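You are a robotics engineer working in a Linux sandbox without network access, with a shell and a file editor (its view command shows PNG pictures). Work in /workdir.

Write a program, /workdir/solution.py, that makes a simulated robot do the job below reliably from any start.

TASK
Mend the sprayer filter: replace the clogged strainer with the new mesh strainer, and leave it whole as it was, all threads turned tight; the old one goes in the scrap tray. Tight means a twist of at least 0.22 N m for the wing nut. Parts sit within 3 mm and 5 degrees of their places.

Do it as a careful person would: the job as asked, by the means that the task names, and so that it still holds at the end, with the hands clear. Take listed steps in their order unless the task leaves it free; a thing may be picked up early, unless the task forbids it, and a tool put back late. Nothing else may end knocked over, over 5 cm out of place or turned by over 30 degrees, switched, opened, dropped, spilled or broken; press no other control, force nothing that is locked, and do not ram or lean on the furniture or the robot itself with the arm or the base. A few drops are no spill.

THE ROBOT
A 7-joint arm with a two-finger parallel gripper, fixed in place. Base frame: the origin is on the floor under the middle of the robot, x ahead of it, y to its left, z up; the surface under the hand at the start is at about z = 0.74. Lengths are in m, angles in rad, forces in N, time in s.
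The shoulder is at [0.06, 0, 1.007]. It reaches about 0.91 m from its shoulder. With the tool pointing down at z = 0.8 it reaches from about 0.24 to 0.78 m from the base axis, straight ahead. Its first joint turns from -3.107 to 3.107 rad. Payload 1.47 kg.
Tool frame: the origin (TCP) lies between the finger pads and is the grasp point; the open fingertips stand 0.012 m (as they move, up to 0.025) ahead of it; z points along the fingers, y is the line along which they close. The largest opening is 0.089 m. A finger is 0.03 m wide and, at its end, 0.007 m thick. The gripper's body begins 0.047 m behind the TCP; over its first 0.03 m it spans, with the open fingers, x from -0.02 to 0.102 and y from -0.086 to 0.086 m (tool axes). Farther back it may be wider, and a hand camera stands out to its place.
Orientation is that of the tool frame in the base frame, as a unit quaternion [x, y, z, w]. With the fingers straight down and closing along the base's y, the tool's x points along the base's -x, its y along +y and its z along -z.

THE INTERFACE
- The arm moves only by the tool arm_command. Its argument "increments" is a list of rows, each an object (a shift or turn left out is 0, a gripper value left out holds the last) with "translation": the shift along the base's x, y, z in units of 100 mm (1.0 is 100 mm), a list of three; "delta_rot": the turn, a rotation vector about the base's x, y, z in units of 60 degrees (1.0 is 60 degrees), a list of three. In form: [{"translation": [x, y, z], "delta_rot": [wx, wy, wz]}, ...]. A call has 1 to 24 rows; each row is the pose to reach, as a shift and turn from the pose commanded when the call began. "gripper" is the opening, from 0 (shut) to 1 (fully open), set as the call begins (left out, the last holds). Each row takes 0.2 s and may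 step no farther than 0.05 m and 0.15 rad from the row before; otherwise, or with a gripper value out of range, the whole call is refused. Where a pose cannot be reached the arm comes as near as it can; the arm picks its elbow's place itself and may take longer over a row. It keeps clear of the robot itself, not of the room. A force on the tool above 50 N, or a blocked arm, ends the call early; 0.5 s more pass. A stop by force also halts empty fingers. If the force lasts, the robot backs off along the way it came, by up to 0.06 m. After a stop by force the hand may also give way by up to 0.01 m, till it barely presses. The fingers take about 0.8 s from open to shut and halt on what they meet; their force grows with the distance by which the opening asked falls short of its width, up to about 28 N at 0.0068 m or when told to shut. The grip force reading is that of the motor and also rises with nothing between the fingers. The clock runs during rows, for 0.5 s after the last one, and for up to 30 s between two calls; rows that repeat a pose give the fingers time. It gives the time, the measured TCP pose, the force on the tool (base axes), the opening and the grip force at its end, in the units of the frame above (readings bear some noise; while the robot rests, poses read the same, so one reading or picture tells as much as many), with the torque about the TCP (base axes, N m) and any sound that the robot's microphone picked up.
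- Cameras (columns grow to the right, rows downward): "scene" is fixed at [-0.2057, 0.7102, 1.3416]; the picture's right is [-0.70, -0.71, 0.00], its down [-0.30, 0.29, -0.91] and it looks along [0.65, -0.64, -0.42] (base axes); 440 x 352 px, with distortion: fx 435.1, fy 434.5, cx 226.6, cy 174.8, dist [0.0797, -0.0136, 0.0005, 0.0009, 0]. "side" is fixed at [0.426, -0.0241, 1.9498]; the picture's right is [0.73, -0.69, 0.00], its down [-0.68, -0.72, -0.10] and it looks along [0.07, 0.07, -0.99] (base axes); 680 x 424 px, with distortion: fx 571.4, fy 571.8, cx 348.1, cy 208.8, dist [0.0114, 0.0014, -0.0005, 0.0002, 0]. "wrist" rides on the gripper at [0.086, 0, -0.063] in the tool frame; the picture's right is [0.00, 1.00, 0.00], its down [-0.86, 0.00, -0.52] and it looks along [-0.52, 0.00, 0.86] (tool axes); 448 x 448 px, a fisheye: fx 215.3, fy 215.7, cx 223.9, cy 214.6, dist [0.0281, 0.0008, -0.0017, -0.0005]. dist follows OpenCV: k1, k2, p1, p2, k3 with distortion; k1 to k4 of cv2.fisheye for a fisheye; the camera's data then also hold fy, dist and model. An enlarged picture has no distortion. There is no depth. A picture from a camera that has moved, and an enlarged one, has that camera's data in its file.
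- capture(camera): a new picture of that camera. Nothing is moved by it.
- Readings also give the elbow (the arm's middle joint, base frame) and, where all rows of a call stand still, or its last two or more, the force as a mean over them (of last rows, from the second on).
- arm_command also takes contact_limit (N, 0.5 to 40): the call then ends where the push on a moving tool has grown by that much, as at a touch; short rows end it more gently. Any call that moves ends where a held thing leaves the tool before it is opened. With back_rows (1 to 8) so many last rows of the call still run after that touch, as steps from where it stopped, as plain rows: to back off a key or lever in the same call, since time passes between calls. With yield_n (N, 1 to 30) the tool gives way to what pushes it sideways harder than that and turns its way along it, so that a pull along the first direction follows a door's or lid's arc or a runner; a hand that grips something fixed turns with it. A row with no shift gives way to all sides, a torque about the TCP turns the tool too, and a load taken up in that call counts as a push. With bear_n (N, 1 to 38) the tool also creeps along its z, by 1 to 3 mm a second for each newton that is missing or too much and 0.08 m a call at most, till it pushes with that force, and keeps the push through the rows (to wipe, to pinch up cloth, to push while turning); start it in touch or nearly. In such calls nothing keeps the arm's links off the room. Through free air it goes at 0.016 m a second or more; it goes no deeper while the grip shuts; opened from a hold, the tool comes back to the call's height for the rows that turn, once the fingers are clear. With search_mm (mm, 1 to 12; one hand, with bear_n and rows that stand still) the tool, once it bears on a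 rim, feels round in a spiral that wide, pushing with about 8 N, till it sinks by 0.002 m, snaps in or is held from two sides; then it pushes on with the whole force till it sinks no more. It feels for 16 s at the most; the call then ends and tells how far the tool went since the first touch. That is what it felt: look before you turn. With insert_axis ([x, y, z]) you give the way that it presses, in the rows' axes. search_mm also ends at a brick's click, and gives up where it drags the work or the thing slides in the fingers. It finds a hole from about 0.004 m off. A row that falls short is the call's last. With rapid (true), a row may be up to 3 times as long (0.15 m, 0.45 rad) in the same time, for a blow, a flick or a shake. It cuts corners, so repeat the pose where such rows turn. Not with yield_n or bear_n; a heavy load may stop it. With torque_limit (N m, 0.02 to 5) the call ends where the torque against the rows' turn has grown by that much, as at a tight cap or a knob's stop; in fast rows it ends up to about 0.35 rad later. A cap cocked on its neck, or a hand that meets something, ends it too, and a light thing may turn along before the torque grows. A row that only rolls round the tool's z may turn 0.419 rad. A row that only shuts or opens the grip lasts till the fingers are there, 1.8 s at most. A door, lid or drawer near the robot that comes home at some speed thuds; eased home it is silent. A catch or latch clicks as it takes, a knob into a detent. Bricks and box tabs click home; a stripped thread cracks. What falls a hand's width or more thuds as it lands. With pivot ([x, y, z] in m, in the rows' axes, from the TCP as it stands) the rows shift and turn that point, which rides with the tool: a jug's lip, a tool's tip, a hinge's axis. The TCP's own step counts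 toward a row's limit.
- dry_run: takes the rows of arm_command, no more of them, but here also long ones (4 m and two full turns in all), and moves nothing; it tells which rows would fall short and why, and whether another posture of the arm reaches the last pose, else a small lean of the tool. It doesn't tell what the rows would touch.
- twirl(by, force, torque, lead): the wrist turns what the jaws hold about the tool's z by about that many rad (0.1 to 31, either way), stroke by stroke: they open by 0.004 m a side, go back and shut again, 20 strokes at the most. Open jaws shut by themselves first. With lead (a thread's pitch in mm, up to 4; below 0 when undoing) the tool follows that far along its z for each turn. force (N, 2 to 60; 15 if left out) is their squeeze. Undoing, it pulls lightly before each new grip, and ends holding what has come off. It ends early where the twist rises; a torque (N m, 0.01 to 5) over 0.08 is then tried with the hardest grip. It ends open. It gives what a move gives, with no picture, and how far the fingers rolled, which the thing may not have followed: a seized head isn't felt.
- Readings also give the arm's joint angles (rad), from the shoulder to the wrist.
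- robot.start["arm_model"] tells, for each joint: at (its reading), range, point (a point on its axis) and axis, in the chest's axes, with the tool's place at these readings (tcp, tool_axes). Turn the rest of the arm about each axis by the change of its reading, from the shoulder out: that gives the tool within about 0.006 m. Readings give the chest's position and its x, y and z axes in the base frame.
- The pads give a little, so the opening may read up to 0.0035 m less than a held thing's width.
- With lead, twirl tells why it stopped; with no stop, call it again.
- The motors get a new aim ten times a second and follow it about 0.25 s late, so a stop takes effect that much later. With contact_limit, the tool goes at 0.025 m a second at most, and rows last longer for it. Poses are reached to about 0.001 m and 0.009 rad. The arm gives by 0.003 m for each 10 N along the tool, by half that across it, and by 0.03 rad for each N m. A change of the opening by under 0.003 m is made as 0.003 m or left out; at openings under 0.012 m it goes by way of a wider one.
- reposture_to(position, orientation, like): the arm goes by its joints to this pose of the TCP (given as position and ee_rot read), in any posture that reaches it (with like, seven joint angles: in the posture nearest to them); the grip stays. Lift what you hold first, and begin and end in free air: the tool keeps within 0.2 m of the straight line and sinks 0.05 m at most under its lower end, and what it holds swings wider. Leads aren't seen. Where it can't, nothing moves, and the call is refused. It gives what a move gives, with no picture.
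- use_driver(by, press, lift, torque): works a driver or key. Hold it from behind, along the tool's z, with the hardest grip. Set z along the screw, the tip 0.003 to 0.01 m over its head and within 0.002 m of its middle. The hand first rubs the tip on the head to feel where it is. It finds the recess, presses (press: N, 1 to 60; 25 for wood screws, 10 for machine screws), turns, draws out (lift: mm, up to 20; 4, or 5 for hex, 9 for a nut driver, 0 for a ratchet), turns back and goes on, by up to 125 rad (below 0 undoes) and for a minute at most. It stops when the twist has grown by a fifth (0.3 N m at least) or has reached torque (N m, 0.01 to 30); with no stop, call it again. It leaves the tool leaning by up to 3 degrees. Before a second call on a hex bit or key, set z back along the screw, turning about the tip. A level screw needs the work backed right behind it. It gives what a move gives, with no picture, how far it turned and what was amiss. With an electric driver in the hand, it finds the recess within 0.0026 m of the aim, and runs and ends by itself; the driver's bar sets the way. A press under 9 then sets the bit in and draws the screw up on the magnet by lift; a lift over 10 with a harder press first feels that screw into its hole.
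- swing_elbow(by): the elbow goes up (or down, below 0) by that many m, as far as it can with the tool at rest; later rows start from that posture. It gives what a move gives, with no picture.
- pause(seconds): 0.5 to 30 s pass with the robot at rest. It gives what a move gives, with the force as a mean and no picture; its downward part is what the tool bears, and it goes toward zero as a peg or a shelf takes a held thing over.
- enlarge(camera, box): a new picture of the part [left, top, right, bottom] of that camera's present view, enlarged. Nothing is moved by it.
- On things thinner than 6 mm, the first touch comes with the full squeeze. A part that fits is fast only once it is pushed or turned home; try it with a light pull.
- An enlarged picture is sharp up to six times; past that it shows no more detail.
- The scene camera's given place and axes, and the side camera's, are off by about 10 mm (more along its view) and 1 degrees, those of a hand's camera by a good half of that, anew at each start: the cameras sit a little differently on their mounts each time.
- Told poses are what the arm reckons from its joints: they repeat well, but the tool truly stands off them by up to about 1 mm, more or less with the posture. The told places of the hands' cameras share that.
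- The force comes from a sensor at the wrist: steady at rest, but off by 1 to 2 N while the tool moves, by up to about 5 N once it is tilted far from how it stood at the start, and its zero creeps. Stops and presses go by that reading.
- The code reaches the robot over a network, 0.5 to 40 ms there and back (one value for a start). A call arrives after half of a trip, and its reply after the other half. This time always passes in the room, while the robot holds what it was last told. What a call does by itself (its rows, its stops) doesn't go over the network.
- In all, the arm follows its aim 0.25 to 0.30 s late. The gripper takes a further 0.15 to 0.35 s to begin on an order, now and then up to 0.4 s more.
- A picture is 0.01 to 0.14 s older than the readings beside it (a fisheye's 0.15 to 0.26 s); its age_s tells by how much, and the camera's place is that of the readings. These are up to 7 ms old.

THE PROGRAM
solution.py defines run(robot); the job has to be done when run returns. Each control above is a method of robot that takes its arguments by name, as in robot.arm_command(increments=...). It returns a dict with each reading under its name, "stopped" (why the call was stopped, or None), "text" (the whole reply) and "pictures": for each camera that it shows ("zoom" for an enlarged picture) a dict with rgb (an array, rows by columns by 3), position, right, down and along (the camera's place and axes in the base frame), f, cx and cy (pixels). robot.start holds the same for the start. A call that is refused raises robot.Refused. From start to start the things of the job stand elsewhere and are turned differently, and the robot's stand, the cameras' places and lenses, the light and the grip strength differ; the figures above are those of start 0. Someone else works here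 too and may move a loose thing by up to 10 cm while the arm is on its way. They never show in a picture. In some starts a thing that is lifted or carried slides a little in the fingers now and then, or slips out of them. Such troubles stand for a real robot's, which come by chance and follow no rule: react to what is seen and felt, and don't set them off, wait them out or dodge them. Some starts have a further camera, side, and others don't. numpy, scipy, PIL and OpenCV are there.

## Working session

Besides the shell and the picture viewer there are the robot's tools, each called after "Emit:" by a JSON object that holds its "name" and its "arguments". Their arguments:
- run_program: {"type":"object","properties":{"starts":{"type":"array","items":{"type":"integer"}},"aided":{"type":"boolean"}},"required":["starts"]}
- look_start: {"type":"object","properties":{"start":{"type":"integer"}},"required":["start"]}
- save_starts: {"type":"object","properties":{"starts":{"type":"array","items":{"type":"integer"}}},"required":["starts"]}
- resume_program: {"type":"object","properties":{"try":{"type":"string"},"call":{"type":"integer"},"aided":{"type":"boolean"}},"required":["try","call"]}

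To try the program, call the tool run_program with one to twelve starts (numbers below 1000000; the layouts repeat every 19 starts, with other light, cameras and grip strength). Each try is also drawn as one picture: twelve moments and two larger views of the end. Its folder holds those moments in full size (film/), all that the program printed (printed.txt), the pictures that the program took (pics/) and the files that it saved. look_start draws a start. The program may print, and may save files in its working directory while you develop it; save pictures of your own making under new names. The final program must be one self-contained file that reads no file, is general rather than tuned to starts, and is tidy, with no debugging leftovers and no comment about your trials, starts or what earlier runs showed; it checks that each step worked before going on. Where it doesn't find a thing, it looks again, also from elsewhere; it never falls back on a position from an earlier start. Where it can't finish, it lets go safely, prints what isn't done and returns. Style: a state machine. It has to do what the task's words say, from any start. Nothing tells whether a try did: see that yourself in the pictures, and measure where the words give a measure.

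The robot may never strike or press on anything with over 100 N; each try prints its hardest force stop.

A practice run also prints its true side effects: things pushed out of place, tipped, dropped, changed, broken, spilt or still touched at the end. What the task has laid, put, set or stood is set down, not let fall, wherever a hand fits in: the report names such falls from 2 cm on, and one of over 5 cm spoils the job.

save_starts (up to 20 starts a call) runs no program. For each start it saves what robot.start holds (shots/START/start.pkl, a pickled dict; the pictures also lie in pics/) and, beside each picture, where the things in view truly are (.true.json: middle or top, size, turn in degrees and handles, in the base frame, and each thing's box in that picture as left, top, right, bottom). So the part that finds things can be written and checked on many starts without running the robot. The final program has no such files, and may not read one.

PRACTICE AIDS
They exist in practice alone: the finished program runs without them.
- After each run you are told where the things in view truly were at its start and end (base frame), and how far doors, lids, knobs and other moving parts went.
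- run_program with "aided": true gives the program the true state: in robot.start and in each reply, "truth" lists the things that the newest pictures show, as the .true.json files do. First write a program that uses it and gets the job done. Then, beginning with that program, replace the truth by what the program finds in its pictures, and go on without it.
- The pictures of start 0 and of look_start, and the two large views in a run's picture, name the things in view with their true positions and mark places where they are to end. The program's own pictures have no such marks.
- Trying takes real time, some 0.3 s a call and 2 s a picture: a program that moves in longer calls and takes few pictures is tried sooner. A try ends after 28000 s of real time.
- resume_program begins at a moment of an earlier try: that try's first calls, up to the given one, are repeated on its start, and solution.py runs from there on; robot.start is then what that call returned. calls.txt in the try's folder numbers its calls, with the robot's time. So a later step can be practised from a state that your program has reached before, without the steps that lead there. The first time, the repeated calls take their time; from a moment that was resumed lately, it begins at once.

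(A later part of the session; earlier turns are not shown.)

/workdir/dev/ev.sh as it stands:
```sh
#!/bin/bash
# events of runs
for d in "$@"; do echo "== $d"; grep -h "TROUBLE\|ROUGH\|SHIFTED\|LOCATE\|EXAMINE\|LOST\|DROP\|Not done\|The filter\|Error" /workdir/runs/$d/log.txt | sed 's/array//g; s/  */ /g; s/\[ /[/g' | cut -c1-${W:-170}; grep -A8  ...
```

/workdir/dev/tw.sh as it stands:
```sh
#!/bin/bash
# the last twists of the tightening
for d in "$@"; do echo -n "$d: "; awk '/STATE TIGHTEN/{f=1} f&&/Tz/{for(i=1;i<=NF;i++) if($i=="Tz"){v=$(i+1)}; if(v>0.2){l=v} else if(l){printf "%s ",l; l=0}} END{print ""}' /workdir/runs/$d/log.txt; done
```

Emit:
{"name": "run_program", "arguments": {"starts": [1,3,4,8,9,11,12,13,16,18,23,100], "aided": true}}

```text
start 1: the program ran to its end; ended at 1212 s after 720 calls; force stops 0; side effects: none; picture: runs/045_start1/film.png
truly, at the start (base frame, m): mesh strainer middle [0.547, 0.327, 0.778], turned 123.0 degrees; filter housing middle [0.46, 0.488, 0.84], turned -45.0 degrees; clamp bar middle [0.46, 0.488, 0.9], turned -45.0 degrees; wing nut middle [0.426, 0.522, 0.919], turned -45.0 degrees; wing nut middle [0.493, 0.454, 0.919], turned -45.0 degrees; scrap tray top [0.208, 0.623, 0.744], turned -80.0 degrees
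truly, at the end (base frame, m): mesh strainer middle [0.459, 0.488, 0.832], turned 95.0 degrees; filter housing middle [0.46, 0.488, 0.84], turned 151.0 degrees; clamp bar middle [0.46, 0.487, 0.9], turned -45.0 degrees; wing nut middle [0.426, 0.522, 0.919], turned -41.0 degrees; wing nut middle [0.493, 0.454, 0.919], turned -48.0 degrees; clogged strainer middle [0.208, 0.622, 0.782], turned -86.0 degrees; scrap tray top [0.208, 0.623, 0.744], turned -80.0 degrees; scrap tray middle [0.208, 0.623, 0.76], turned -80.0 degrees
The filter is mended.

start 3: the program ran to its end; ended at 1330 s after 777 calls; force stops 0; side effects: none; picture: runs/045_start3/film.png
truly, at the start (base frame, m): mesh strainer middle [0.531, -0.033, 0.778], turned 118.0 degrees; filter housing middle [0.52, 0.12, 0.84], turned -90.0 degrees; clamp bar middle [0.52, 0.12, 0.9], turned -90.0 degrees; wing nut middle [0.52, 0.168, 0.919], turned -90.0 degrees; wing nut middle [0.52, 0.072, 0.919], turned -90.0 degrees; scrap tray top [0.554, 0.404, 0.744], turned -50.0 degrees; scrap tray middle [0.554, 0.404, 0.76], turned -50.0 degrees
truly, at the end (base frame, m): mesh strainer middle [0.52, 0.119, 0.832], turned 28.0 degrees; filter housing middle [0.52, 0.119, 0.84], turned 10.0 degrees; clamp bar middle [0.52, 0.119, 0.9], turned -90.0 degrees; wing nut middle [0.52, 0.168, 0.919], turned -93.0 degrees; wing nut middle [0.52, 0.072, 0.919], turned -95.0 degrees; clogged strainer middle [0.555, 0.404, 0.782], turned -152.0 degrees; scrap tray top [0.554, 0.404, 0.744], turned -50.0 degrees; scrap tray middle [0.554, 0.404, 0.76], turned -50.0 degrees
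The filter is mended.

start 4: the program ran to its end; ended at 1279 s after 738 calls; force stops 0; side effects: none; picture: runs/045_start4/film.png
truly, at the start (base frame, m): mesh strainer middle [0.443, -0.03, 0.754], turned 2.0 degrees; filter housing middle [0.47, 0.12, 0.84], turned -90.0 degrees; clamp bar middle [0.47, 0.12, 0.9], turned -90.0 degrees; wing nut middle [0.47, 0.168, 0.919], turned -90.0 degrees; wing nut middle [0.47, 0.072, 0.919], turned -90.0 degrees; scrap tray top [0.508, 0.409, 0.744], turned -73.0 degrees
truly, at the end (base frame, m): 
The filter is mended.

start 8: the program ran to its end; ended at 1158 s after 668 calls; force stops 0; side effects: none; picture: runs/045_start8/film.png
truly, at the start (base frame, m): mesh strainer middle [0.459, -0.068, 0.778], turned 145.0 degrees; filter housing middle [0.52, 0.07, 0.84], turned -90.0 degrees; clamp bar middle [0.52, 0.07, 0.9], turned -90.0 degrees; wing nut middle [0.52, 0.118, 0.919], turned -90.0 degrees; wing nut middle [0.52, 0.022, 0.919], turned -90.0 degrees; scrap tray top [0.628, 0.371, 0.744], turned -107.0 degrees
truly, at the end (base frame, m): mesh strainer middle [0.52, 0.07, 0.832], turned 55.0 degrees; filter housing middle [0.519, 0.07, 0.84], turned -115.0 degrees; clamp bar middle [0.52, 0.07, 0.9], turned -90.0 degrees; wing nut middle [0.52, 0.118, 0.919], turned -95.0 degrees; wing nut middle [0.52, 0.022, 0.919], turned -92.0 degrees; clogged strainer middle [0.627, 0.371, 0.782], turned -151.0 degrees; scrap tray top [0.628, 0.371, 0.744], turned -107.0 degrees; scrap tray middle [0.628, 0.371, 0.76], turned -107.0 degrees
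The filter is mended.

start 9: the program ran to its end; ended at 1171 s after 683 calls; force stops 0; side effects: none; picture: runs/045_start9/film.png
truly, at the start (base frame, m): mesh strainer middle [0.653, 0.039, 0.778], turned -179.0 degrees; filter housing middle [0.57, 0.07, 0.84], turned -90.0 degrees; clamp bar middle [0.57, 0.07, 0.9], turned -90.0 degrees; wing nut middle [0.57, 0.118, 0.919], turned -90.0 degrees; wing nut middle [0.57, 0.022, 0.919], turned -90.0 degrees; scrap tray top [0.483, 0.307, 0.744], turned -67.0 degrees; scrap tray middle [0.483, 0.307, 0.76], turned -67.0 degrees
truly, at the end (base frame, m): mesh strainer middle [0.57, 0.069, 0.832], turned 91.0 degrees; filter housing middle [0.57, 0.07, 0.84], turned -60.0 degrees; clamp bar middle [0.57, 0.069, 0.9], turned -90.0 degrees; wing nut middle [0.57, 0.118, 0.919], turned -96.0 degrees; wing nut middle [0.57, 0.022, 0.919], turned -98.0 degrees; clogged strainer middle [0.483, 0.307, 0.782], turned -153.0 degrees; scrap tray top [0.483, 0.307, 0.744], turned -67.0 degrees; scrap tray middle [0.483, 0.307, 0.76], turned -67.0 degrees
The filter is mended.

start 11: the program ran to its end; ended at 1172 s after 685 calls; force stops 0; side effects: none; picture: runs/045_start11/film.png
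truly, at the start (base frame, m): mesh strainer middle [0.481, 0.007, 0.778], turned 179.0 degrees; filter housing middle [0.47, 0.17, 0.84], turned -90.0 degrees; clamp bar middle [0.47, 0.17, 0.9], turned -90.0 degrees; wing nut middle [0.47, 0.218, 0.919], turned -90.0 degrees; wing nut middle [0.47, 0.122, 0.919], turned -90.0 degrees; scrap tray top [0.433, 0.5, 0.744], turned -114.0 degrees
truly, at the end (base frame, m): mesh strainer middle [0.47, 0.17, 0.832], turned 88.0 degrees; filter housing middle [0.47, 0.17, 0.84], turned 144.0 degrees; clamp bar middle [0.47, 0.169, 0.9], turned -90.0 degrees; wing nut middle [0.47, 0.218, 0.919], turned -102.0 degrees; wing nut middle [0.47, 0.122, 0.919], turned -86.0 degrees; clogged strainer middle [0.432, 0.498, 0.782], turned -122.0 degrees; scrap tray top [0.433, 0.5, 0.744], turned -114.0 degrees; scrap tray middle [0.433, 0.5, 0.76], turned -114.0 degrees
The filter is mended.

start 12: the program ran to its end; ended at 1132 s after 661 calls; force stops 0; side effects: none; picture: runs/045_start12/film.png
truly, at the start (base frame, m): mesh strainer middle [0.659, 0.175, 0.778], turned 136.0 degrees; filter housing middle [0.389, 0.417, 0.84], turned -45.0 degrees; clamp bar middle [0.389, 0.417, 0.9], turned -45.0 degrees; wing nut middle [0.355, 0.451, 0.919], turned -45.0 degrees; wing nut middle [0.423, 0.383, 0.919], turned -45.0 degrees; scrap tray top [0.15, 0.557, 0.744], turned -11.0 degrees; peg block middle [0.573, 0.219, 0.758], turned -37.0 degrees
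truly, at the end (base frame, m): mesh strainer middle [0.389, 0.418, 0.832], turned 114.0 degrees; filter housing middle [0.389, 0.417, 0.84], turned 146.0 degrees; clamp bar middle [0.389, 0.417, 0.9], turned -45.0 degrees; wing nut middle [0.355, 0.451, 0.919], turned -57.0 degrees; wing nut middle [0.423, 0.383, 0.919], turned -70.0 degrees; clogged strainer middle [0.15, 0.556, 0.782], turned -89.0 degrees; scrap tray top [0.15, 0.557, 0.744], turned -11.0 degrees; scrap tray middle [0.15, 0.557, 0.76], turned -11.0 degrees
The filter is mended.

start 13: the program ran to its end; ended at 1168 s after 697 calls; force stops 0; side effects: none; picture: runs/045_start13/film.png
truly, at the start (base frame, m): mesh strainer middle [0.367, 0.39, 0.778], turned 10.0 degrees; filter housing middle [0.354, 0.523, 0.84], turned -45.0 degrees; clamp bar middle [0.354, 0.523, 0.9], turned -45.0 degrees; wing nut middle [0.32, 0.557, 0.919], turned -45.0 degrees; wing nut middle [0.387, 0.489, 0.919], turned -45.0 degrees; scrap tray top [0.121, 0.612, 0.744], turned -18.0 degrees; scrap tray middle [0.121, 0.612, 0.76], turned -18.0 degrees
truly, at the end (base frame, m): mesh strainer middle [0.353, 0.523, 0.832], turned -34.0 degrees; filter housing middle [0.353, 0.524, 0.84], turned -39.0 degrees; clamp bar middle [0.354, 0.524, 0.9], turned -45.0 degrees; wing nut middle [0.32, 0.557, 0.919], turned -73.0 degrees; wing nut middle [0.387, 0.489, 0.919], turned -56.0 degrees; clogged strainer middle [0.122, 0.612, 0.782], turned -90.0 degrees; scrap tray top [0.121, 0.612, 0.744], turned -18.0 degrees; scrap tray middle [0.121, 0.612, 0.76], turned -18.0 degrees
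The filter is mended.

start 16: the program ran to its end; ended at 685 s after 377 calls; force stops 0; side effects: sf strainer on the floor; picture: runs/045_start16/film.png
truly, at the start (base frame, m): mesh strainer middle [0.573, 0.311, 0.778], turned 68.0 degrees; filter housing middle [0.318, 0.559, 0.84], turned -45.0 degrees; clamp bar middle [0.318, 0.559, 0.9], turned -45.0 degrees; wing nut middle [0.284, 0.593, 0.919], turned -45.0 degrees; wing nut middle [0.352, 0.525, 0.919], turned -45.0 degrees; scrap tray top [0.092, 0.766, 0.744], turned -56.0 degrees
truly, at the end (base frame, m): mesh strainer middle [0.603, 0.109, 0.014], turned -2.0 degrees; strainer stopper middle [0.307, 0.348, 0.753], turned -131.0 degrees; filter housing middle [0.45, 0.457, 0.794], turned 0.0 degrees; clamp bar middle [0.216, 0.456, 0.746], turned -60.0 degrees; wing nut middle [0.145, 0.601, 0.753], turned -31.0 degrees; wing nut middle [0.378, 0.385, 0.753], turned -42.0 degrees; clogged strainer middle [0.102, 0.707, 0.782], turned -92.0 degrees; scrap tray top [0.092, 0.766, 0.744], turned -56.0 degrees
Not done, because the mesh strainer is nowhere to be seen: the mesh strainer is not in its place; the stopper is not in its place; the housing is not in its place; the clamp bar is not in its place; the wing nut is not in its place; the wing nut is not in its place; the wing nuts are not tightened.

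start 18: the program ran to its end; ended at 1203 s after 688 calls; force stops 0; side effects: none; picture: runs/045_start18/film.png
truly, at the start (base frame, m): mesh strainer middle [0.562, -0.143, 0.778], turned 8.0 degrees; filter housing middle [0.52, 0.02, 0.84], turned -90.0 degrees; clamp bar middle [0.52, 0.02, 0.9], turned -90.0 degrees; wing nut middle [0.52, 0.068, 0.919], turned -90.0 degrees; wing nut middle [0.52, -0.028, 0.919], turned -90.0 degrees; scrap tray top [0.507, 0.348, 0.744], turned -105.0 degrees; peg block middle [0.51, -0.25, 0.758], turned -82.0 degrees
truly, at the end (base frame, m): mesh strainer middle [0.519, 0.02, 0.832], turned -38.0 degrees; filter housing middle [0.52, 0.021, 0.84], turned 41.0 degrees; clamp bar middle [0.52, 0.02, 0.9], turned -90.0 degrees; wing nut middle [0.52, 0.068, 0.919], turned -87.0 degrees; wing nut middle [0.52, -0.028, 0.919], turned 83.0 degrees; clogged strainer middle [0.507, 0.349, 0.782], turned -149.0 degrees; scrap tray top [0.507, 0.348, 0.744], turned -105.0 degrees; scrap tray middle [0.507, 0.348, 0.76], turned -105.0 degrees
The filter is mended.

start 23: the program ran to its end; ended at 1281 s after 723 calls; force stops 0; side effects: none; picture: runs/045_start23/film.png
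truly, at the start (base frame, m): mesh strainer middle [0.443, -0.03, 0.754], turned 2.0 degrees; filter housing middle [0.47, 0.12, 0.84], turned -90.0 degrees; clamp bar middle [0.47, 0.12, 0.9], turned -90.0 degrees; wing nut middle [0.47, 0.168, 0.919], turned -90.0 degrees; wing nut middle [0.47, 0.072, 0.919], turned -90.0 degrees; scrap tray top [0.508, 0.409, 0.744], turned -73.0 degrees
truly, at the end (base frame, m): mesh strainer middle [0.47, 0.119, 0.832], turned -165.0 degrees; filter housing middle [0.47, 0.119, 0.84], turned 91.0 degrees; clamp bar middle [0.47, 0.119, 0.9], turned -90.0 degrees; wing nut middle [0.47, 0.168, 0.919], turned -86.0 degrees; wing nut middle [0.47, 0.072, 0.919], turned -98.0 degrees; clogged strainer middle [0.506, 0.414, 0.782], turned -147.0 degrees; scrap tray top [0.506, 0.414, 0.744], turned -74.0 degrees; scrap tray middle [0.506, 0.414, 0.76], turned -74.0 degrees
The filter is mended.

start 100: the program ran to its end; ended at 1146 s after 660 calls; force stops 0; side effects: none; picture: runs/045_start100/film.png
truly, at the start (base frame, m): mesh strainer middle [0.432, -0.174, 0.778], turned 53.0 degrees; filter housing middle [0.52, 0.02, 0.84], turned -90.0 degrees; clamp bar middle [0.52, 0.02, 0.9], turned -90.0 degrees; wing nut middle [0.52, 0.068, 0.919], turned -90.0 degrees; wing nut middle [0.52, -0.028, 0.919], turned -90.0 degrees; scrap tray top [0.407, 0.269, 0.744], turned -117.0 degrees
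truly, at the end (base frame, m): mesh strainer middle [0.52, 0.02, 0.832], turned -38.0 degrees; filter housing middle [0.52, 0.02, 0.84], turned -58.0 degrees; clamp bar middle [0.519, 0.02, 0.9], turned -90.0 degrees; wing nut middle [0.52, 0.068, 0.919], turned -88.0 degrees; wing nut middle [0.52, -0.028, 0.919], turned 83.0 degrees; clogged strainer middle [0.408, 0.268, 0.782], turned -148.0 degrees; scrap tray top [0.407, 0.269, 0.744], turned -117.0 degrees; scrap tray middle [0.407, 0.269, 0.76], turned -117.0 degrees
The filter is mended.
```

```bash
cd /workdir; W=150 dev/ev.sh 045_start16 | head -12; for s in 1 3 4 8 9 11 12 13 18 23 100; do echo "-- $s: $(grep -h 'DROP\|TROUBLE' runs/045_start$s/log.txt | cut -c1-40 | sed 's/  */ /g; s/DROP //; s/TROUBLE //' | uniq | tr '\n' ';')"; done; grep -n "Slipped mesh" -B14 runs/045_start16/log.txt | cut -c1-170 | head -40
```

```text
== 045_start16
 DROP taper
 DROP open mesh strainer [497.7 312.1 780.3] #280
 LOCATE mesh strainer lost None TRUE [(([603., 109., 14.]), -2.0, 90)] 1s
 LOCATE mesh strainer lost None TRUE [(([603., 109., 14.]), -2.0, 90)] 1s
 TROUBLE SEEK Surprise mesh strainer #324
 LOCATE mesh strainer lost None TRUE [(([603., 109., 14.]), -2.0, 90)] 1s
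 LOCATE mesh strainer lost None TRUE [(([603., 109., 14.]), -2.0, 90)] 1s
 LOCATE mesh strainer lost None TRUE [(([603., 109., 14.]), -2.0, 90)] 0s
 TROUBLE SEEK Stuck the mesh strainer is nowhere to be seen mesh strainer #375
Not done, because the mesh strainer is nowhere to be seen: the mesh strainer is not in its place; the stopper is not in its place; the housing is not 
-- 1:  taper; open housing [458.4 356.4 799.3] ; forced wrong; PICK Surprise mesh strainer #; flipped by rule; forced wrong; flipped by rule; PICK Surprise housing #426;
-- 3:  PARK Slipped wing nut #190; taper; open housing [ 459.2 -222.2 798.; forced wrong; PARK Slipped stopper #270; PICK Surprise stopper #358; flipped by rule; forced wrong; flipped by rule;
-- 4:  taper; open housing [470. 275.5 799.2] ; forced wrong; PICK Surprise stopper #355; flipped by rule; forced wrong; flipped by rule;
-- 8:  taper; foot housing [ 626.8 -231.2 799.; PICK Surprise housing #368;
-- 9:  taper; foot housing [ 689.8 -206.5 798.; taper; PARK Surprise housing #370; PICK Surprise housing #394;
-- 11:  taper; foot housing [ 607.2 -130.2 799.; PICK Surprise wing nut #445;
-- 12:  taper; open housing [556.6 298.1 798.5] ; forced wrong; flipped by rule; forced wrong; flipped by rule;
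-- 13:  taper; foot housing [598.9 439.1 798.6] ; taper; PICK Surprise clamp bar #423;
-- 18:  taper; foot housing [ 616.7 -309.2 799.; taper; PICK Surprise housing #405;
-- 23:  taper; open housing [549.4 275.3 800.1] ; forced wrong; flipped by rule; forced wrong; flipped by rule; PICK Surprise housing #430;
-- 100:  taper; foot housing [ 615.2 -310.5 799.; PICK Surprise stopper #322; taper;
```

View /workdir/runs/045_start4/film.png

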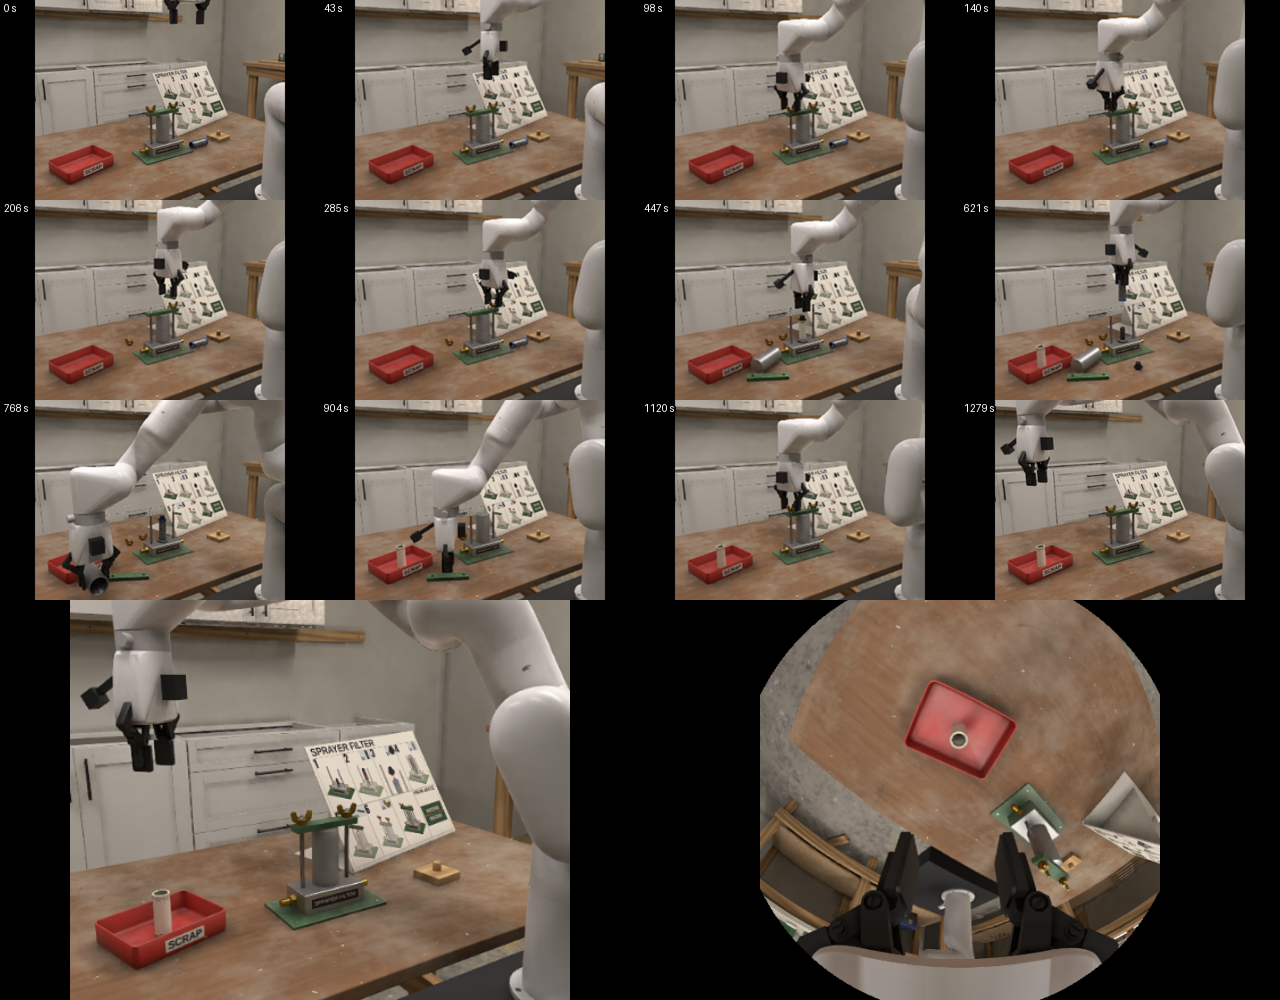

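```bash
cd /workdir; cp -r src dev/src_045; dev/build.sh src/*.py dev/log.py && python3 dev/smoke.py; cat src/00_head.py; sed -n 1,69p src/10_geometry.py; cat src/40_arm.py
```

```text
2198 solution.py
smoke ok, first call reposture_to
"""Mends the sprayer filter: takes it apart, scraps the clogged strainer, fits the new one, closes it.

The parts are known by their shapes and colours. Their places are found by fitting these shapes to the
hand camera's pictures, before every grip and again while they are held. The job itself is the state
machine in class Job.
"""
import collections
import contextlib
import copy
import enum
import functools
import math

import cv2
import numpy as np
from scipy import ndimage
from scipy.spatial import ConvexHull
from scipy.spatial.transform import Rotation

# ---------------------------------------------------------------- geometry

UP = np.array([0.0, 0.0, 1.0])
MM = 0.001


def unit(v):
    return v / (np.linalg.norm(v, axis=-1, keepdims=True) + 1e-12)


def wrap(angle, period=2 * math.pi):
    return (angle + period / 2) % period - period / 2


def turn(vector):
    return Rotation.from_rotvec(vector).as_matrix()


def about_x(angle):
    return turn([angle, 0, 0])


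def about_y(angle):
    return turn([0, angle, 0])


def about_z(angle):
    return turn([0, 0, angle])


class Pose:
    """A rigid placement: x -> R x + p."""

    def __init__(self, p=(0, 0, 0), R=None):
        self.p = np.array(p, float)
        self.R = np.eye(3) if R is None else np.array(R, float)

    def __matmul__(self, other):
        return Pose(self.R @ other.p + self.p, self.R @ other.R)

    def __call__(self, points):
        return np.asarray(points) @ self.R.T + self.p

    def inverse(self):
        return Pose(-self.R.T @ self.p, self.R.T)

    def shifted(self, shift):
        return Pose(self.p + shift, self.R)

    def nudged(self, step):
        """Shifted by step[:3] and turned about its own origin by step[3:], in the outer axes."""
        return Pose(self.p + step[:3], turn(step[3:]) @ self.R)

    @property
    def yaw(self):
        return math.atan2(self.R[1, 0], self.R[0, 0])

    @property
    def tilt(self):
        return angle_between(self.R[:, 2], UP)


def apart(one, other, distance, angle):
    """Whether two poses differ by more than a distance or an angle."""
    return np.linalg.norm(one.p - other.p) > distance or Rotation.from_matrix(one.R @ other.R.T).magnitude() > angle


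def far_from(point, others, distance=0.015):
    return all(np.linalg.norm(point - other) > distance for other in others)
# ---------------------------------------------------------------- the arm

SHOULDER = np.array([0.06, 0.0, 1.007])
FULL_OPENING = 0.0888
FINGERS_DOWN = np.diag([1.0, -1.0, -1.0])
UPPER_ARM, FOREARM = 0.298, 0.351
WRIST_RANGE = 2.8


def azimuth(point):
    return math.atan2(point[1] - SHOULDER[1], point[0] - SHOULDER[0])


def radius_of(points):
    return np.linalg.norm((np.asarray(points) - SHOULDER)[..., :2], axis=-1)


def at_polar(radius, angle, z):
    return np.array([SHOULDER[0] + radius * math.cos(angle), SHOULDER[1] + radius * math.sin(angle), z])


def tool_pose(position, heading, pitch=0.0, roll=0.0):
    """Fingers down, the camera's side toward heading; a positive pitch raises the camera's side."""
    return Pose(position, about_z(heading) @ FINGERS_DOWN @ about_y(pitch) @ about_x(roll))


def swing_of(tool):
    """How far the wrist is rolled from the middle of its range."""
    return wrap(tool.yaw - azimuth(tool.p))


def lean_of(tool):
    return math.pi - tool.tilt


def in_reach(tool, spare=0.012):
    """Whether the arm gets to a tool pose with its elbow up, and its wrist neither flipped nor wound up."""
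    axis = tool.R[:, 2]
    forearm = flange = tool.p - 0.247 * axis - SHOULDER
    for _ in range(3):
        offset = unit(forearm - (forearm @ axis) * axis)
        wrist = flange - 0.076 * offset
        span = np.linalg.norm(wrist)
        if not 0.16 < span < UPPER_ARM + FOREARM - spare:
            return False
        bend = math.acos((span ** 2 + FOREARM ** 2 - UPPER_ARM ** 2) / (2 * span * FOREARM))
        forearm = turn(unit(np.cross(UP, wrist)) * (bend + 0.22)) @ wrist / span
    bent_down = np.cross(forearm, axis) @ unit(np.cross(UP, wrist))
    return bent_down > 0.05 and radius_of(tool.p) > 0.22 and angle_between(offset, tool.R[:, 0]) <= WRIST_RANGE


def arc(start, goal):
    """Tool poses from start to goal, round the shoulder and within the wrist's range. Long turns are made upright."""
    def coordinates(tool):
        _, pitch, roll = Rotation.from_matrix(tool.R @ FINGERS_DOWN).as_euler("ZYX")
        return np.array([radius_of(tool.p), azimuth(tool.p), tool.p[2], swing_of(tool), -pitch, roll])

    def leg(first, last):
        change = last - first
        length = math.hypot(change[0], change[1] * max(first[0], last[0]), change[2])
        count = math.ceil(max(length / 0.035, (abs(change[1] + change[3]) + np.abs(change[4:]).sum()) / 0.14, 1))
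        return [tool_pose(at_polar(*c[:3]), c[1] + c[3], c[4], c[5]) for c in np.linspace(first, last, count + 1)[1:]]

    ends = [coordinates(start), coordinates(goal)]
    far = abs(ends[1][3] - ends[0][3]) > 0.3
    upright = [np.array([min(end[0], 0.65), *end[1:4], 0, 0]) for end in ends if far and np.abs(end[4:]).sum() > 0.25]
    stations = [ends[0], *upright, ends[1]]
    return [tool for first, last in zip(stations, stations[1:]) for tool in leg(first, last)]


def line(start, goal, step=0.035):
    """Tool poses along the straight way from start to goal."""
    change = np.concatenate([goal.p - start.p, Rotation.from_matrix(goal.R @ start.R.T).as_rotvec()])
    count = math.ceil(max(np.linalg.norm(change[:3]) / step, np.linalg.norm(change[3:]) / 0.145, 1))
    return [start.nudged(change * k / count) for k in range(1, count + 1)]


def rows_for(start, poses):
    return [{"translation": ((pose.p - start.p) / 0.1).tolist(),
             "delta_rot": (Rotation.from_matrix(pose.R @ start.R.T).as_rotvec() / (math.pi / 3)).tolist()}
            for pose in poses]


class Slipped(Exception):
    """The held part has left the fingers."""


class Arm:
    """The robot's calls in terms of poses.

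    aim is the commanded tool pose, pose the measured one, and load the width of what is being carried.
    contorted tells that the elbow has wandered aside or the wrist has flipped.
    """

    def __init__(self, robot):
        self.robot = robot
        self.calibration = Calibration()
        self.load = None
        self.note(robot.start)
        self.aim = self.pose
        self.lens = robot.start["pictures"].get("wrist") or robot.capture(camera="wrist")["pictures"]["wrist"]
        axes = Rotation.from_matrix(np.column_stack([self.lens[key] for key in ("right", "down", "along")]))
        self.eye = self.pose.inverse() @ Pose(self.lens["position"], axes.as_matrix())

    def note(self, reply):
        self.pose = Pose(reply["position"], Rotation.from_quat(reply["ee_rot"]).as_matrix())
        self.force = np.array(reply.get("mean force", reply["force"]), float)
        self.torque = np.array(reply["torque"], float)
        self.width = reply["grip_width"]
        self.contorted = abs(reply["joint angles"][2]) > 0.8 or reply["joint angles"][5] < 0
        self.stopped = reply.get("stopped") or next((key for key in reply if key.startswith("out of reach")), None)
        self.resting = False
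        if self.stopped:
            self.aim = self.pose
        if self.load and (self.width < self.load - 5 * MM or "left" in (self.stopped or "")):
            self.load = None
            raise Slipped

    def follow(self, poses, **options):
        """Goes through the poses; tells whether it got to the last without a stop."""
        for first in range(0, len(poses), 21):
            batch = poses[first:first + 21]
            rows = rows_for(self.aim, batch)
            self.aim = batch[-1]
            self.note(self.robot.arm_command(increments=rows, **options))
            if self.stopped:
                return False
        return True

    def move(self, goal, step=0.035, **options):
        return self.follow(line(self.aim, goal, step), **options)

    def shift(self, shift, step=0.035, **options):
        return self.move(self.aim.shifted(shift), step, **options)

    def roll(self, angle, rise=0.0, step=0.395, **options):
        """Rolls the upright tool about its axis, anticlockwise from above, by less than a full turn."""
        count = math.ceil(abs(angle) / step)
        rows = [{"translation": [0, 0, rise * k / count / 0.1], "delta_rot": [0, 0, angle * k / count / (math.pi / 3)]}
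                for k in range(1, count + 1)]
        self.aim = self.aim.nudged(np.array([0, 0, rise, 0, 0, angle]))
        self.note(self.robot.arm_command(increments=rows, **options))
        return not self.stopped

    def settle(self, goal):
        """Goes to a goal in free air, and takes out any drift between the aim and the measured pose."""
        if apart(self.aim, goal, 0.2 * MM, 0.003):
            self.move(goal)
        if not self.stopped and apart(self.pose, goal, 1.3 * MM, 0.013):
            self.aim = self.pose
            self.move(goal)

    def grip(self, opening):
        self.load = None
        self.follow([self.aim], gripper=float(np.clip(opening / FULL_OPENING, 0, 1)))

    def rest(self):
        if not self.resting:
            self.note(self.robot.pause(seconds=0.5))
            self.resting = True

    def unwind(self):
        """Lifts the hand high and, if the joints find a way, goes to the posture with the elbow up."""
        angle = azimuth(self.aim.p)
        goal = tool_pose(at_polar(0.45, angle, 1.2), angle)
        if self.aim.p[2] < 1.1:
            self.shift((1.12 - self.aim.p[2]) * UP)
        like = [angle, 0.0, 0.0, 1.4, 0.0, 1.8, 0.0]
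        quaternion = Rotation.from_matrix(goal.R).as_quat().tolist()
        with contextlib.suppress(self.robot.Refused):
            reply = self.robot.reposture_to(position=goal.p.tolist(), orientation=quaternion, like=like)
            self.aim = goal
            self.note(reply)

    def view(self, picture):
        fingers = finger_shape(round(self.width, 3)), self.pose
        return View(picture, self.pose @ self.eye, self.calibration, [fingers])

    def photo(self):
        self.rest()
        return self.view(self.robot.capture(camera="wrist")["pictures"]["wrist"])

    def close_up(self, points, margin=1.25):
        """An enlarged picture of the given points."""
        self.rest()
        wide = self.view(self.lens)
        pixels = wide.project(points)
        low, high = pixels.min(axis=0), pixels.max(axis=0)
        half = np.clip((high - low).max() / 2 * margin, 38, 125)
        centre = np.clip((low + high) / 2, half + 20, wide.size - half - 20)
        box = [int(v) for v in (*(centre - half), *(centre + half))]
        return self.view(self.robot.enlarge(camera="wrist", box=box)["pictures"]["zoom"])
```

Emit:
{"name": "run_program", "arguments": {"starts": [173,174,175,176,177,178,179,180,181,182,183,184]}}

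```text
start 173: the program ran to its end; ended at 972 s after 592 calls; force stops 0; side effects: none; picture: runs/046_start173/film.png
truly, at the start (base frame, m): mesh strainer middle [0.458, -0.134, 0.778], turned 65.0 degrees; filter housing middle [0.52, 0.02, 0.84], turned -90.0 degrees; clamp bar middle [0.52, 0.02, 0.9], turned -90.0 degrees; wing nut middle [0.52, 0.068, 0.919], turned -90.0 degrees; wing nut middle [0.52, -0.028, 0.919], turned -90.0 degrees; scrap tray top [0.465, 0.253, 0.744], turned -56.0 degrees; peg block middle [0.51, -0.25, 0.758], turned -82.0 degrees; leaflet middle [0.719, -0.321, 0.873], turned -77.0 degrees
truly, at the end (base frame, m): mesh strainer middle [0.519, 0.02, 0.832], turned -25.0 degrees; filter housing middle [0.52, 0.02, 0.84], turned -85.0 degrees; clamp bar middle [0.52, 0.02, 0.9], turned -90.0 degrees; wing nut middle [0.52, 0.068, 0.919], turned 92.0 degrees; wing nut middle [0.52, -0.028, 0.919], turned 81.0 degrees; clogged strainer middle [0.466, 0.253, 0.782], turned -142.0 degrees; scrap tray top [0.465, 0.253, 0.744], turned -56.0 degrees; scrap tray middle [0.465, 0.253, 0.76], turned -56.0 degrees
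The filter is mended.

start 174: the program ran to its end; ended at 1031 s after 627 calls; force stops 0; side effects: none; picture: runs/046_start174/film.png
truly, at the start (base frame, m): mesh strainer middle [0.531, -0.033, 0.778], turned 118.0 degrees; filter housing middle [0.52, 0.12, 0.84], turned -90.0 degrees; clamp bar middle [0.52, 0.12, 0.9], turned -90.0 degrees; wing nut middle [0.52, 0.168, 0.919], turned -90.0 degrees; wing nut middle [0.52, 0.072, 0.919], turned -90.0 degrees; scrap tray top [0.554, 0.404, 0.744], turned -50.0 degrees; peg block middle [0.51, -0.15, 0.758], turned -82.0 degrees
truly, at the end (base frame, m): mesh strainer middle [0.52, 0.119, 0.832], turned -16.0 degrees; filter housing middle [0.52, 0.12, 0.84], turned -81.0 degrees; clamp bar middle [0.52, 0.119, 0.9], turned -90.0 degrees; wing nut middle [0.52, 0.168, 0.919], turned -88.0 degrees; wing nut middle [0.52, 0.072, 0.919], turned 87.0 degrees; clogged strainer middle [0.554, 0.404, 0.782], turned -150.0 degrees; scrap tray top [0.554, 0.404, 0.744], turned -50.0 degrees; scrap tray middle [0.554, 0.404, 0.76], turned -50.0 degrees
The filter is mended.

start 175: the program ran to its end; ended at 1132 s after 688 calls; force stops 0; side effects: none; picture: runs/046_start175/film.png
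truly, at the start (base frame, m): mesh strainer middle [0.443, -0.03, 0.754], turned 2.0 degrees; filter housing middle [0.47, 0.12, 0.84], turned -90.0 degrees; clamp bar middle [0.47, 0.12, 0.9], turned -90.0 degrees; wing nut middle [0.47, 0.168, 0.919], turned -90.0 degrees; wing nut middle [0.47, 0.072, 0.919], turned -90.0 degrees; scrap tray top [0.508, 0.409, 0.744], turned -73.0 degrees
truly, at the end (base frame, m): 
The filter is mended.

start 176: the program ran to its end; ended at 968 s after 587 calls; force stops 0; side effects: none; picture: runs/046_start176/film.png
truly, at the start (base frame, m): mesh strainer middle [0.432, -0.174, 0.778], turned 53.0 degrees; filter housing middle [0.52, 0.02, 0.84], turned -90.0 degrees; clamp bar middle [0.52, 0.02, 0.9], turned -90.0 degrees; wing nut middle [0.52, 0.068, 0.919], turned -90.0 degrees; wing nut middle [0.52, -0.028, 0.919], turned -90.0 degrees; scrap tray top [0.407, 0.269, 0.744], turned -117.0 degrees; scrap tray middle [0.407, 0.269, 0.76], turned -117.0 degrees
truly, at the end (base frame, m): mesh strainer middle [0.52, 0.02, 0.832], turned -37.0 degrees; filter housing middle [0.52, 0.02, 0.84], turned -90.0 degrees; clamp bar middle [0.52, 0.02, 0.9], turned -90.0 degrees; wing nut middle [0.52, 0.068, 0.919], turned -87.0 degrees; wing nut middle [0.52, -0.028, 0.919], turned 81.0 degrees; clogged strainer middle [0.408, 0.269, 0.782], turned -150.0 degrees; scrap tray top [0.407, 0.269, 0.744], turned -117.0 degrees; scrap tray middle [0.407, 0.269, 0.76], turned -117.0 degrees
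The filter is mended.

start 177: the program ran to its end; ended at 995 s after 591 calls; force stops 0; side effects: none; picture: runs/046_start177/film.png
truly, at the start (base frame, m): mesh strainer middle [0.285, 0.45, 0.778], turned 75.0 degrees; filter housing middle [0.389, 0.488, 0.84], turned -45.0 degrees; clamp bar middle [0.389, 0.488, 0.9], turned -45.0 degrees; wing nut middle [0.355, 0.522, 0.919], turned -45.0 degrees; wing nut middle [0.423, 0.454, 0.919], turned -45.0 degrees; scrap tray top [0.152, 0.698, 0.744], turned -65.0 degrees; peg block middle [0.573, 0.29, 0.758], turned -37.0 degrees
truly, at the end (base frame, m): mesh strainer middle [0.389, 0.489, 0.832], turned 30.0 degrees; filter housing middle [0.389, 0.489, 0.84], turned -44.0 degrees; clamp bar middle [0.388, 0.489, 0.9], turned -45.0 degrees; wing nut middle [0.355, 0.522, 0.919], turned 1.0 degrees; wing nut middle [0.423, 0.454, 0.919], turned -175.0 degrees; clogged strainer middle [0.15, 0.698, 0.782], turned -92.0 degrees; scrap tray top [0.152, 0.698, 0.744], turned -65.0 degrees; scrap tray middle [0.152, 0.698, 0.76], turned -65.0 degrees
The filter is mended.

start 178: the program ran to its end; ended at 1000 s after 586 calls; force stops 0; side effects: none; picture: runs/046_start178/film.png
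truly, at the start (base frame, m): mesh strainer middle [0.587, -0.263, 0.778], turned 5.0 degrees; filter housing middle [0.52, 0.07, 0.84], turned -90.0 degrees; clamp bar middle [0.52, 0.07, 0.9], turned -90.0 degrees; wing nut middle [0.52, 0.118, 0.919], turned -90.0 degrees; wing nut middle [0.52, 0.022, 0.919], turned -90.0 degrees; scrap tray top [0.589, 0.343, 0.744], turned -85.0 degrees
truly, at the end (base frame, m): mesh strainer middle [0.521, 0.07, 0.832], turned -85.0 degrees; filter housing middle [0.52, 0.07, 0.84], turned -90.0 degrees; clamp bar middle [0.52, 0.07, 0.9], turned -90.0 degrees; wing nut middle [0.52, 0.118, 0.919], turned -114.0 degrees; wing nut middle [0.52, 0.022, 0.919], turned -106.0 degrees; clogged strainer middle [0.588, 0.344, 0.782], turned -150.0 degrees; scrap tray top [0.589, 0.343, 0.744], turned -85.0 degrees; scrap tray middle [0.589, 0.343, 0.76], turned -85.0 degrees
The filter is mended.

start 179: the program ran to its end; ended at 1222 s after 728 calls; force stops 0; side effects: none; picture: runs/046_start179/film.png
truly, at the start (base frame, m): mesh strainer middle [0.459, -0.068, 0.778], turned 145.0 degrees; filter housing middle [0.52, 0.07, 0.84], turned -90.0 degrees; clamp bar middle [0.52, 0.07, 0.9], turned -90.0 degrees; wing nut middle [0.52, 0.118, 0.919], turned -90.0 degrees; wing nut middle [0.52, 0.022, 0.919], turned -90.0 degrees; scrap tray top [0.628, 0.371, 0.744], turned -107.0 degrees
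truly, at the end (base frame, m): mesh strainer middle [0.52, 0.069, 0.832], turned 45.0 degrees; filter housing middle [0.52, 0.07, 0.84], turned -137.0 degrees; clamp bar middle [0.52, 0.07, 0.9], turned -90.0 degrees; wing nut middle [0.52, 0.118, 0.919], turned -115.0 degrees; wing nut middle [0.52, 0.022, 0.919], turned 76.0 degrees; clogged strainer middle [0.628, 0.371, 0.782], turned -151.0 degrees; scrap tray top [0.628, 0.371, 0.744], turned -107.0 degrees; scrap tray middle [0.628, 0.371, 0.76], turned -107.0 degrees
The filter is mended.

start 180: the program ran to its end; ended at 951 s after 581 calls; force stops 0; side effects: none; picture: runs/046_start180/film.png
truly, at the start (base frame, m): mesh strainer middle [0.653, 0.039, 0.778], turned -179.0 degrees; filter housing middle [0.57, 0.07, 0.84], turned -90.0 degrees; clamp bar middle [0.57, 0.07, 0.9], turned -90.0 degrees; wing nut middle [0.57, 0.118, 0.919], turned -90.0 degrees; wing nut middle [0.57, 0.022, 0.919], turned -90.0 degrees; scrap tray top [0.483, 0.307, 0.744], turned -67.0 degrees
truly, at the end (base frame, m): mesh strainer middle [0.569, 0.07, 0.832], turned 91.0 degrees; filter housing middle [0.571, 0.07, 0.84], turned -91.0 degrees; clamp bar middle [0.57, 0.07, 0.9], turned -90.0 degrees; wing nut middle [0.57, 0.118, 0.919], turned -88.0 degrees; wing nut middle [0.57, 0.022, 0.919], turned 79.0 degrees; clogged strainer middle [0.483, 0.306, 0.782], turned -152.0 degrees; scrap tray top [0.483, 0.307, 0.744], turned -67.0 degrees; scrap tray middle [0.483, 0.307, 0.76], turned -67.0 degrees
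The filter is mended.

start 181: the program ran to its end; ended at 995 s after 590 calls; force stops 0; side effects: none; picture: runs/046_start181/film.png
truly, at the start (base frame, m): mesh strainer middle [0.589, 0.367, 0.778], turned 90.0 degrees; filter housing middle [0.46, 0.488, 0.84], turned -45.0 degrees; clamp bar middle [0.46, 0.488, 0.9], turned -45.0 degrees; wing nut middle [0.426, 0.522, 0.919], turned -45.0 degrees; wing nut middle [0.493, 0.454, 0.919], turned -45.0 degrees; scrap tray top [0.261, 0.6, 0.744], turned -67.0 degrees
truly, at the end (base frame, m): mesh strainer middle [0.46, 0.488, 0.832], turned 46.0 degrees; filter housing middle [0.46, 0.488, 0.84], turned -45.0 degrees; clamp bar middle [0.46, 0.488, 0.9], turned -45.0 degrees; wing nut middle [0.426, 0.522, 0.919], turned -45.0 degrees; wing nut middle [0.493, 0.454, 0.919], turned 128.0 degrees; clogged strainer middle [0.26, 0.6, 0.782], turned -120.0 degrees; scrap tray top [0.261, 0.6, 0.744], turned -67.0 degrees; scrap tray middle [0.261, 0.6, 0.76], turned -67.0 degrees
The filter is mended.

start 182: the program ran to its end; ended at 1004 s after 590 calls; force stops 0; side effects: none; picture: runs/046_start182/film.png
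truly, at the start (base frame, m): mesh strainer middle [0.481, 0.007, 0.778], turned 179.0 degrees; filter housing middle [0.47, 0.17, 0.84], turned -90.0 degrees; clamp bar middle [0.47, 0.17, 0.9], turned -90.0 degrees; wing nut middle [0.47, 0.218, 0.919], turned -90.0 degrees; wing nut middle [0.47, 0.122, 0.919], turned -90.0 degrees; scrap tray top [0.433, 0.5, 0.744], turned -114.0 degrees
truly, at the end (base frame, m): mesh strainer middle [0.47, 0.169, 0.832], turned 88.0 degrees; filter housing middle [0.47, 0.17, 0.84], turned -90.0 degrees; clamp bar middle [0.47, 0.169, 0.9], turned -90.0 degrees; wing nut middle [0.47, 0.218, 0.919], turned -118.0 degrees; wing nut middle [0.47, 0.122, 0.919], turned -102.0 degrees; clogged strainer middle [0.434, 0.499, 0.782], turned -120.0 degrees; scrap tray top [0.433, 0.5, 0.744], turned -114.0 degrees; scrap tray middle [0.433, 0.5, 0.76], turned -114.0 degrees
The filter is mended.

start 183: the program ran to its end; ended at 1331 s after 800 calls; force stops 0; side effects: none; picture: runs/046_start183/film.png
truly, at the start (base frame, m): mesh strainer middle [0.659, 0.175, 0.778], turned 136.0 degrees; filter housing middle [0.389, 0.417, 0.84], turned -45.0 degrees; clamp bar middle [0.389, 0.417, 0.9], turned -45.0 degrees; wing nut middle [0.355, 0.451, 0.919], turned -45.0 degrees; wing nut middle [0.423, 0.383, 0.919], turned -45.0 degrees; scrap tray top [0.15, 0.557, 0.744], turned -11.0 degrees
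truly, at the end (base frame, m): mesh strainer middle [0.389, 0.417, 0.832], turned 114.0 degrees; filter housing middle [0.389, 0.417, 0.84], turned -45.0 degrees; clamp bar middle [0.388, 0.417, 0.9], turned -45.0 degrees; wing nut middle [0.355, 0.451, 0.919], turned 133.0 degrees; wing nut middle [0.423, 0.383, 0.919], turned -60.0 degrees; clogged strainer middle [0.152, 0.556, 0.782], turned -97.0 degrees; scrap tray top [0.15, 0.557, 0.744], turned -11.0 degrees; scrap tray middle [0.15, 0.557, 0.76], turned -11.0 degrees
The filter is mended.

start 184: the program ran to its end; ended at 980 s after 585 calls; force stops 0; side effects: none; picture: runs/046_start184/film.png
truly, at the start (base frame, m): mesh strainer middle [0.367, 0.39, 0.778], turned 10.0 degrees; filter housing middle [0.353, 0.523, 0.84], turned -45.0 degrees; clamp bar middle [0.353, 0.523, 0.9], turned -45.0 degrees; wing nut middle [0.32, 0.557, 0.919], turned -45.0 degrees; wing nut middle [0.387, 0.489, 0.919], turned -45.0 degrees; scrap tray top [0.121, 0.612, 0.744], turned -18.0 degrees
truly, at the end (base frame, m): mesh strainer middle [0.354, 0.523, 0.832], turned -34.0 degrees; filter housing middle [0.353, 0.524, 0.84], turned -44.0 degrees; clamp bar middle [0.354, 0.523, 0.9], turned -45.0 degrees; wing nut middle [0.32, 0.557, 0.919], turned -47.0 degrees; wing nut middle [0.387, 0.489, 0.919], turned -49.0 degrees; clogged strainer middle [0.121, 0.612, 0.782], turned -92.0 degrees; scrap tray top [0.121, 0.612, 0.744], turned -18.0 degrees; scrap tray middle [0.121, 0.612, 0.76], turned -18.0 degrees
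The filter is mended.
```

```bash
cd /workdir; diff -r src dev/src_045 && echo same; for s in $(seq 173 184); do echo "-- $s: $(grep -h 'SHIFTED\|TROUBLE' runs/046_start$s/log.txt | cut -c1-48 | sed 's/  */ /g; s/TROUBLE //' | uniq | tr '\n' ';')"; done; dev/tw.sh $(cd runs; ls -d 046_*)
```

```text
same
-- 173:  SHIFTED housing #239;
-- 174:  SHIFTED housing #227; PICK Slipped wing nut #456; SHIFTED wing nut #459; SHIFTED wing nut #462; PICK Surprise wing nut #472;
-- 175:  PARK Slipped stopper #249; SHIFTED mesh strainer #328; PARK Slipped mesh strainer #329; SHIFTED stopper #408;
-- 176: 
-- 177:  SHIFTED wing nut #118; PARK Slipped housing #238;
-- 178: 
-- 179:  PARK Slipped housing #217; PARK Slipped stopper #246; PICK Slipped mesh strainer #294; PICK Surprise housing #421; SHIFTED clamp bar #499;
-- 180: 
-- 181: 
-- 182: 
-- 183:  UNSCREW Slipped wing nut #112; SHIFTED wing nut #228; PARK Slipped wing nut #230; PARK Slipped clamp bar #258; PICK Surprise stopper #359; FIT Slipped wing nut #540; PICK Surprise wing nut #581; PARK Slipped wing nut #611; SHIFTED wing nut #657;
-- 184: 
046_start173: 0.21 0.41 0.43 0.52 
046_start174: 0.21 0.4 0.43 0.43 
046_start175: 0.41 0.49 0.49 
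046_start176: 0.38 0.4 0.23 0.45 
046_start177: 0.39 0.48 0.38 
046_start178: 0.4 0.24 0.45 0.54 
046_start179: 0.39 0.42 0.52 
046_start180: 0.41 0.43 0.45 
046_start181: 0.21 0.39 0.41 0.45 
046_start182: 0.41 0.45 0.61 
046_start183: 0.46 0.24 0.47 0.23 0.5 
046_start184: 0.41 0.45 0.37 
```

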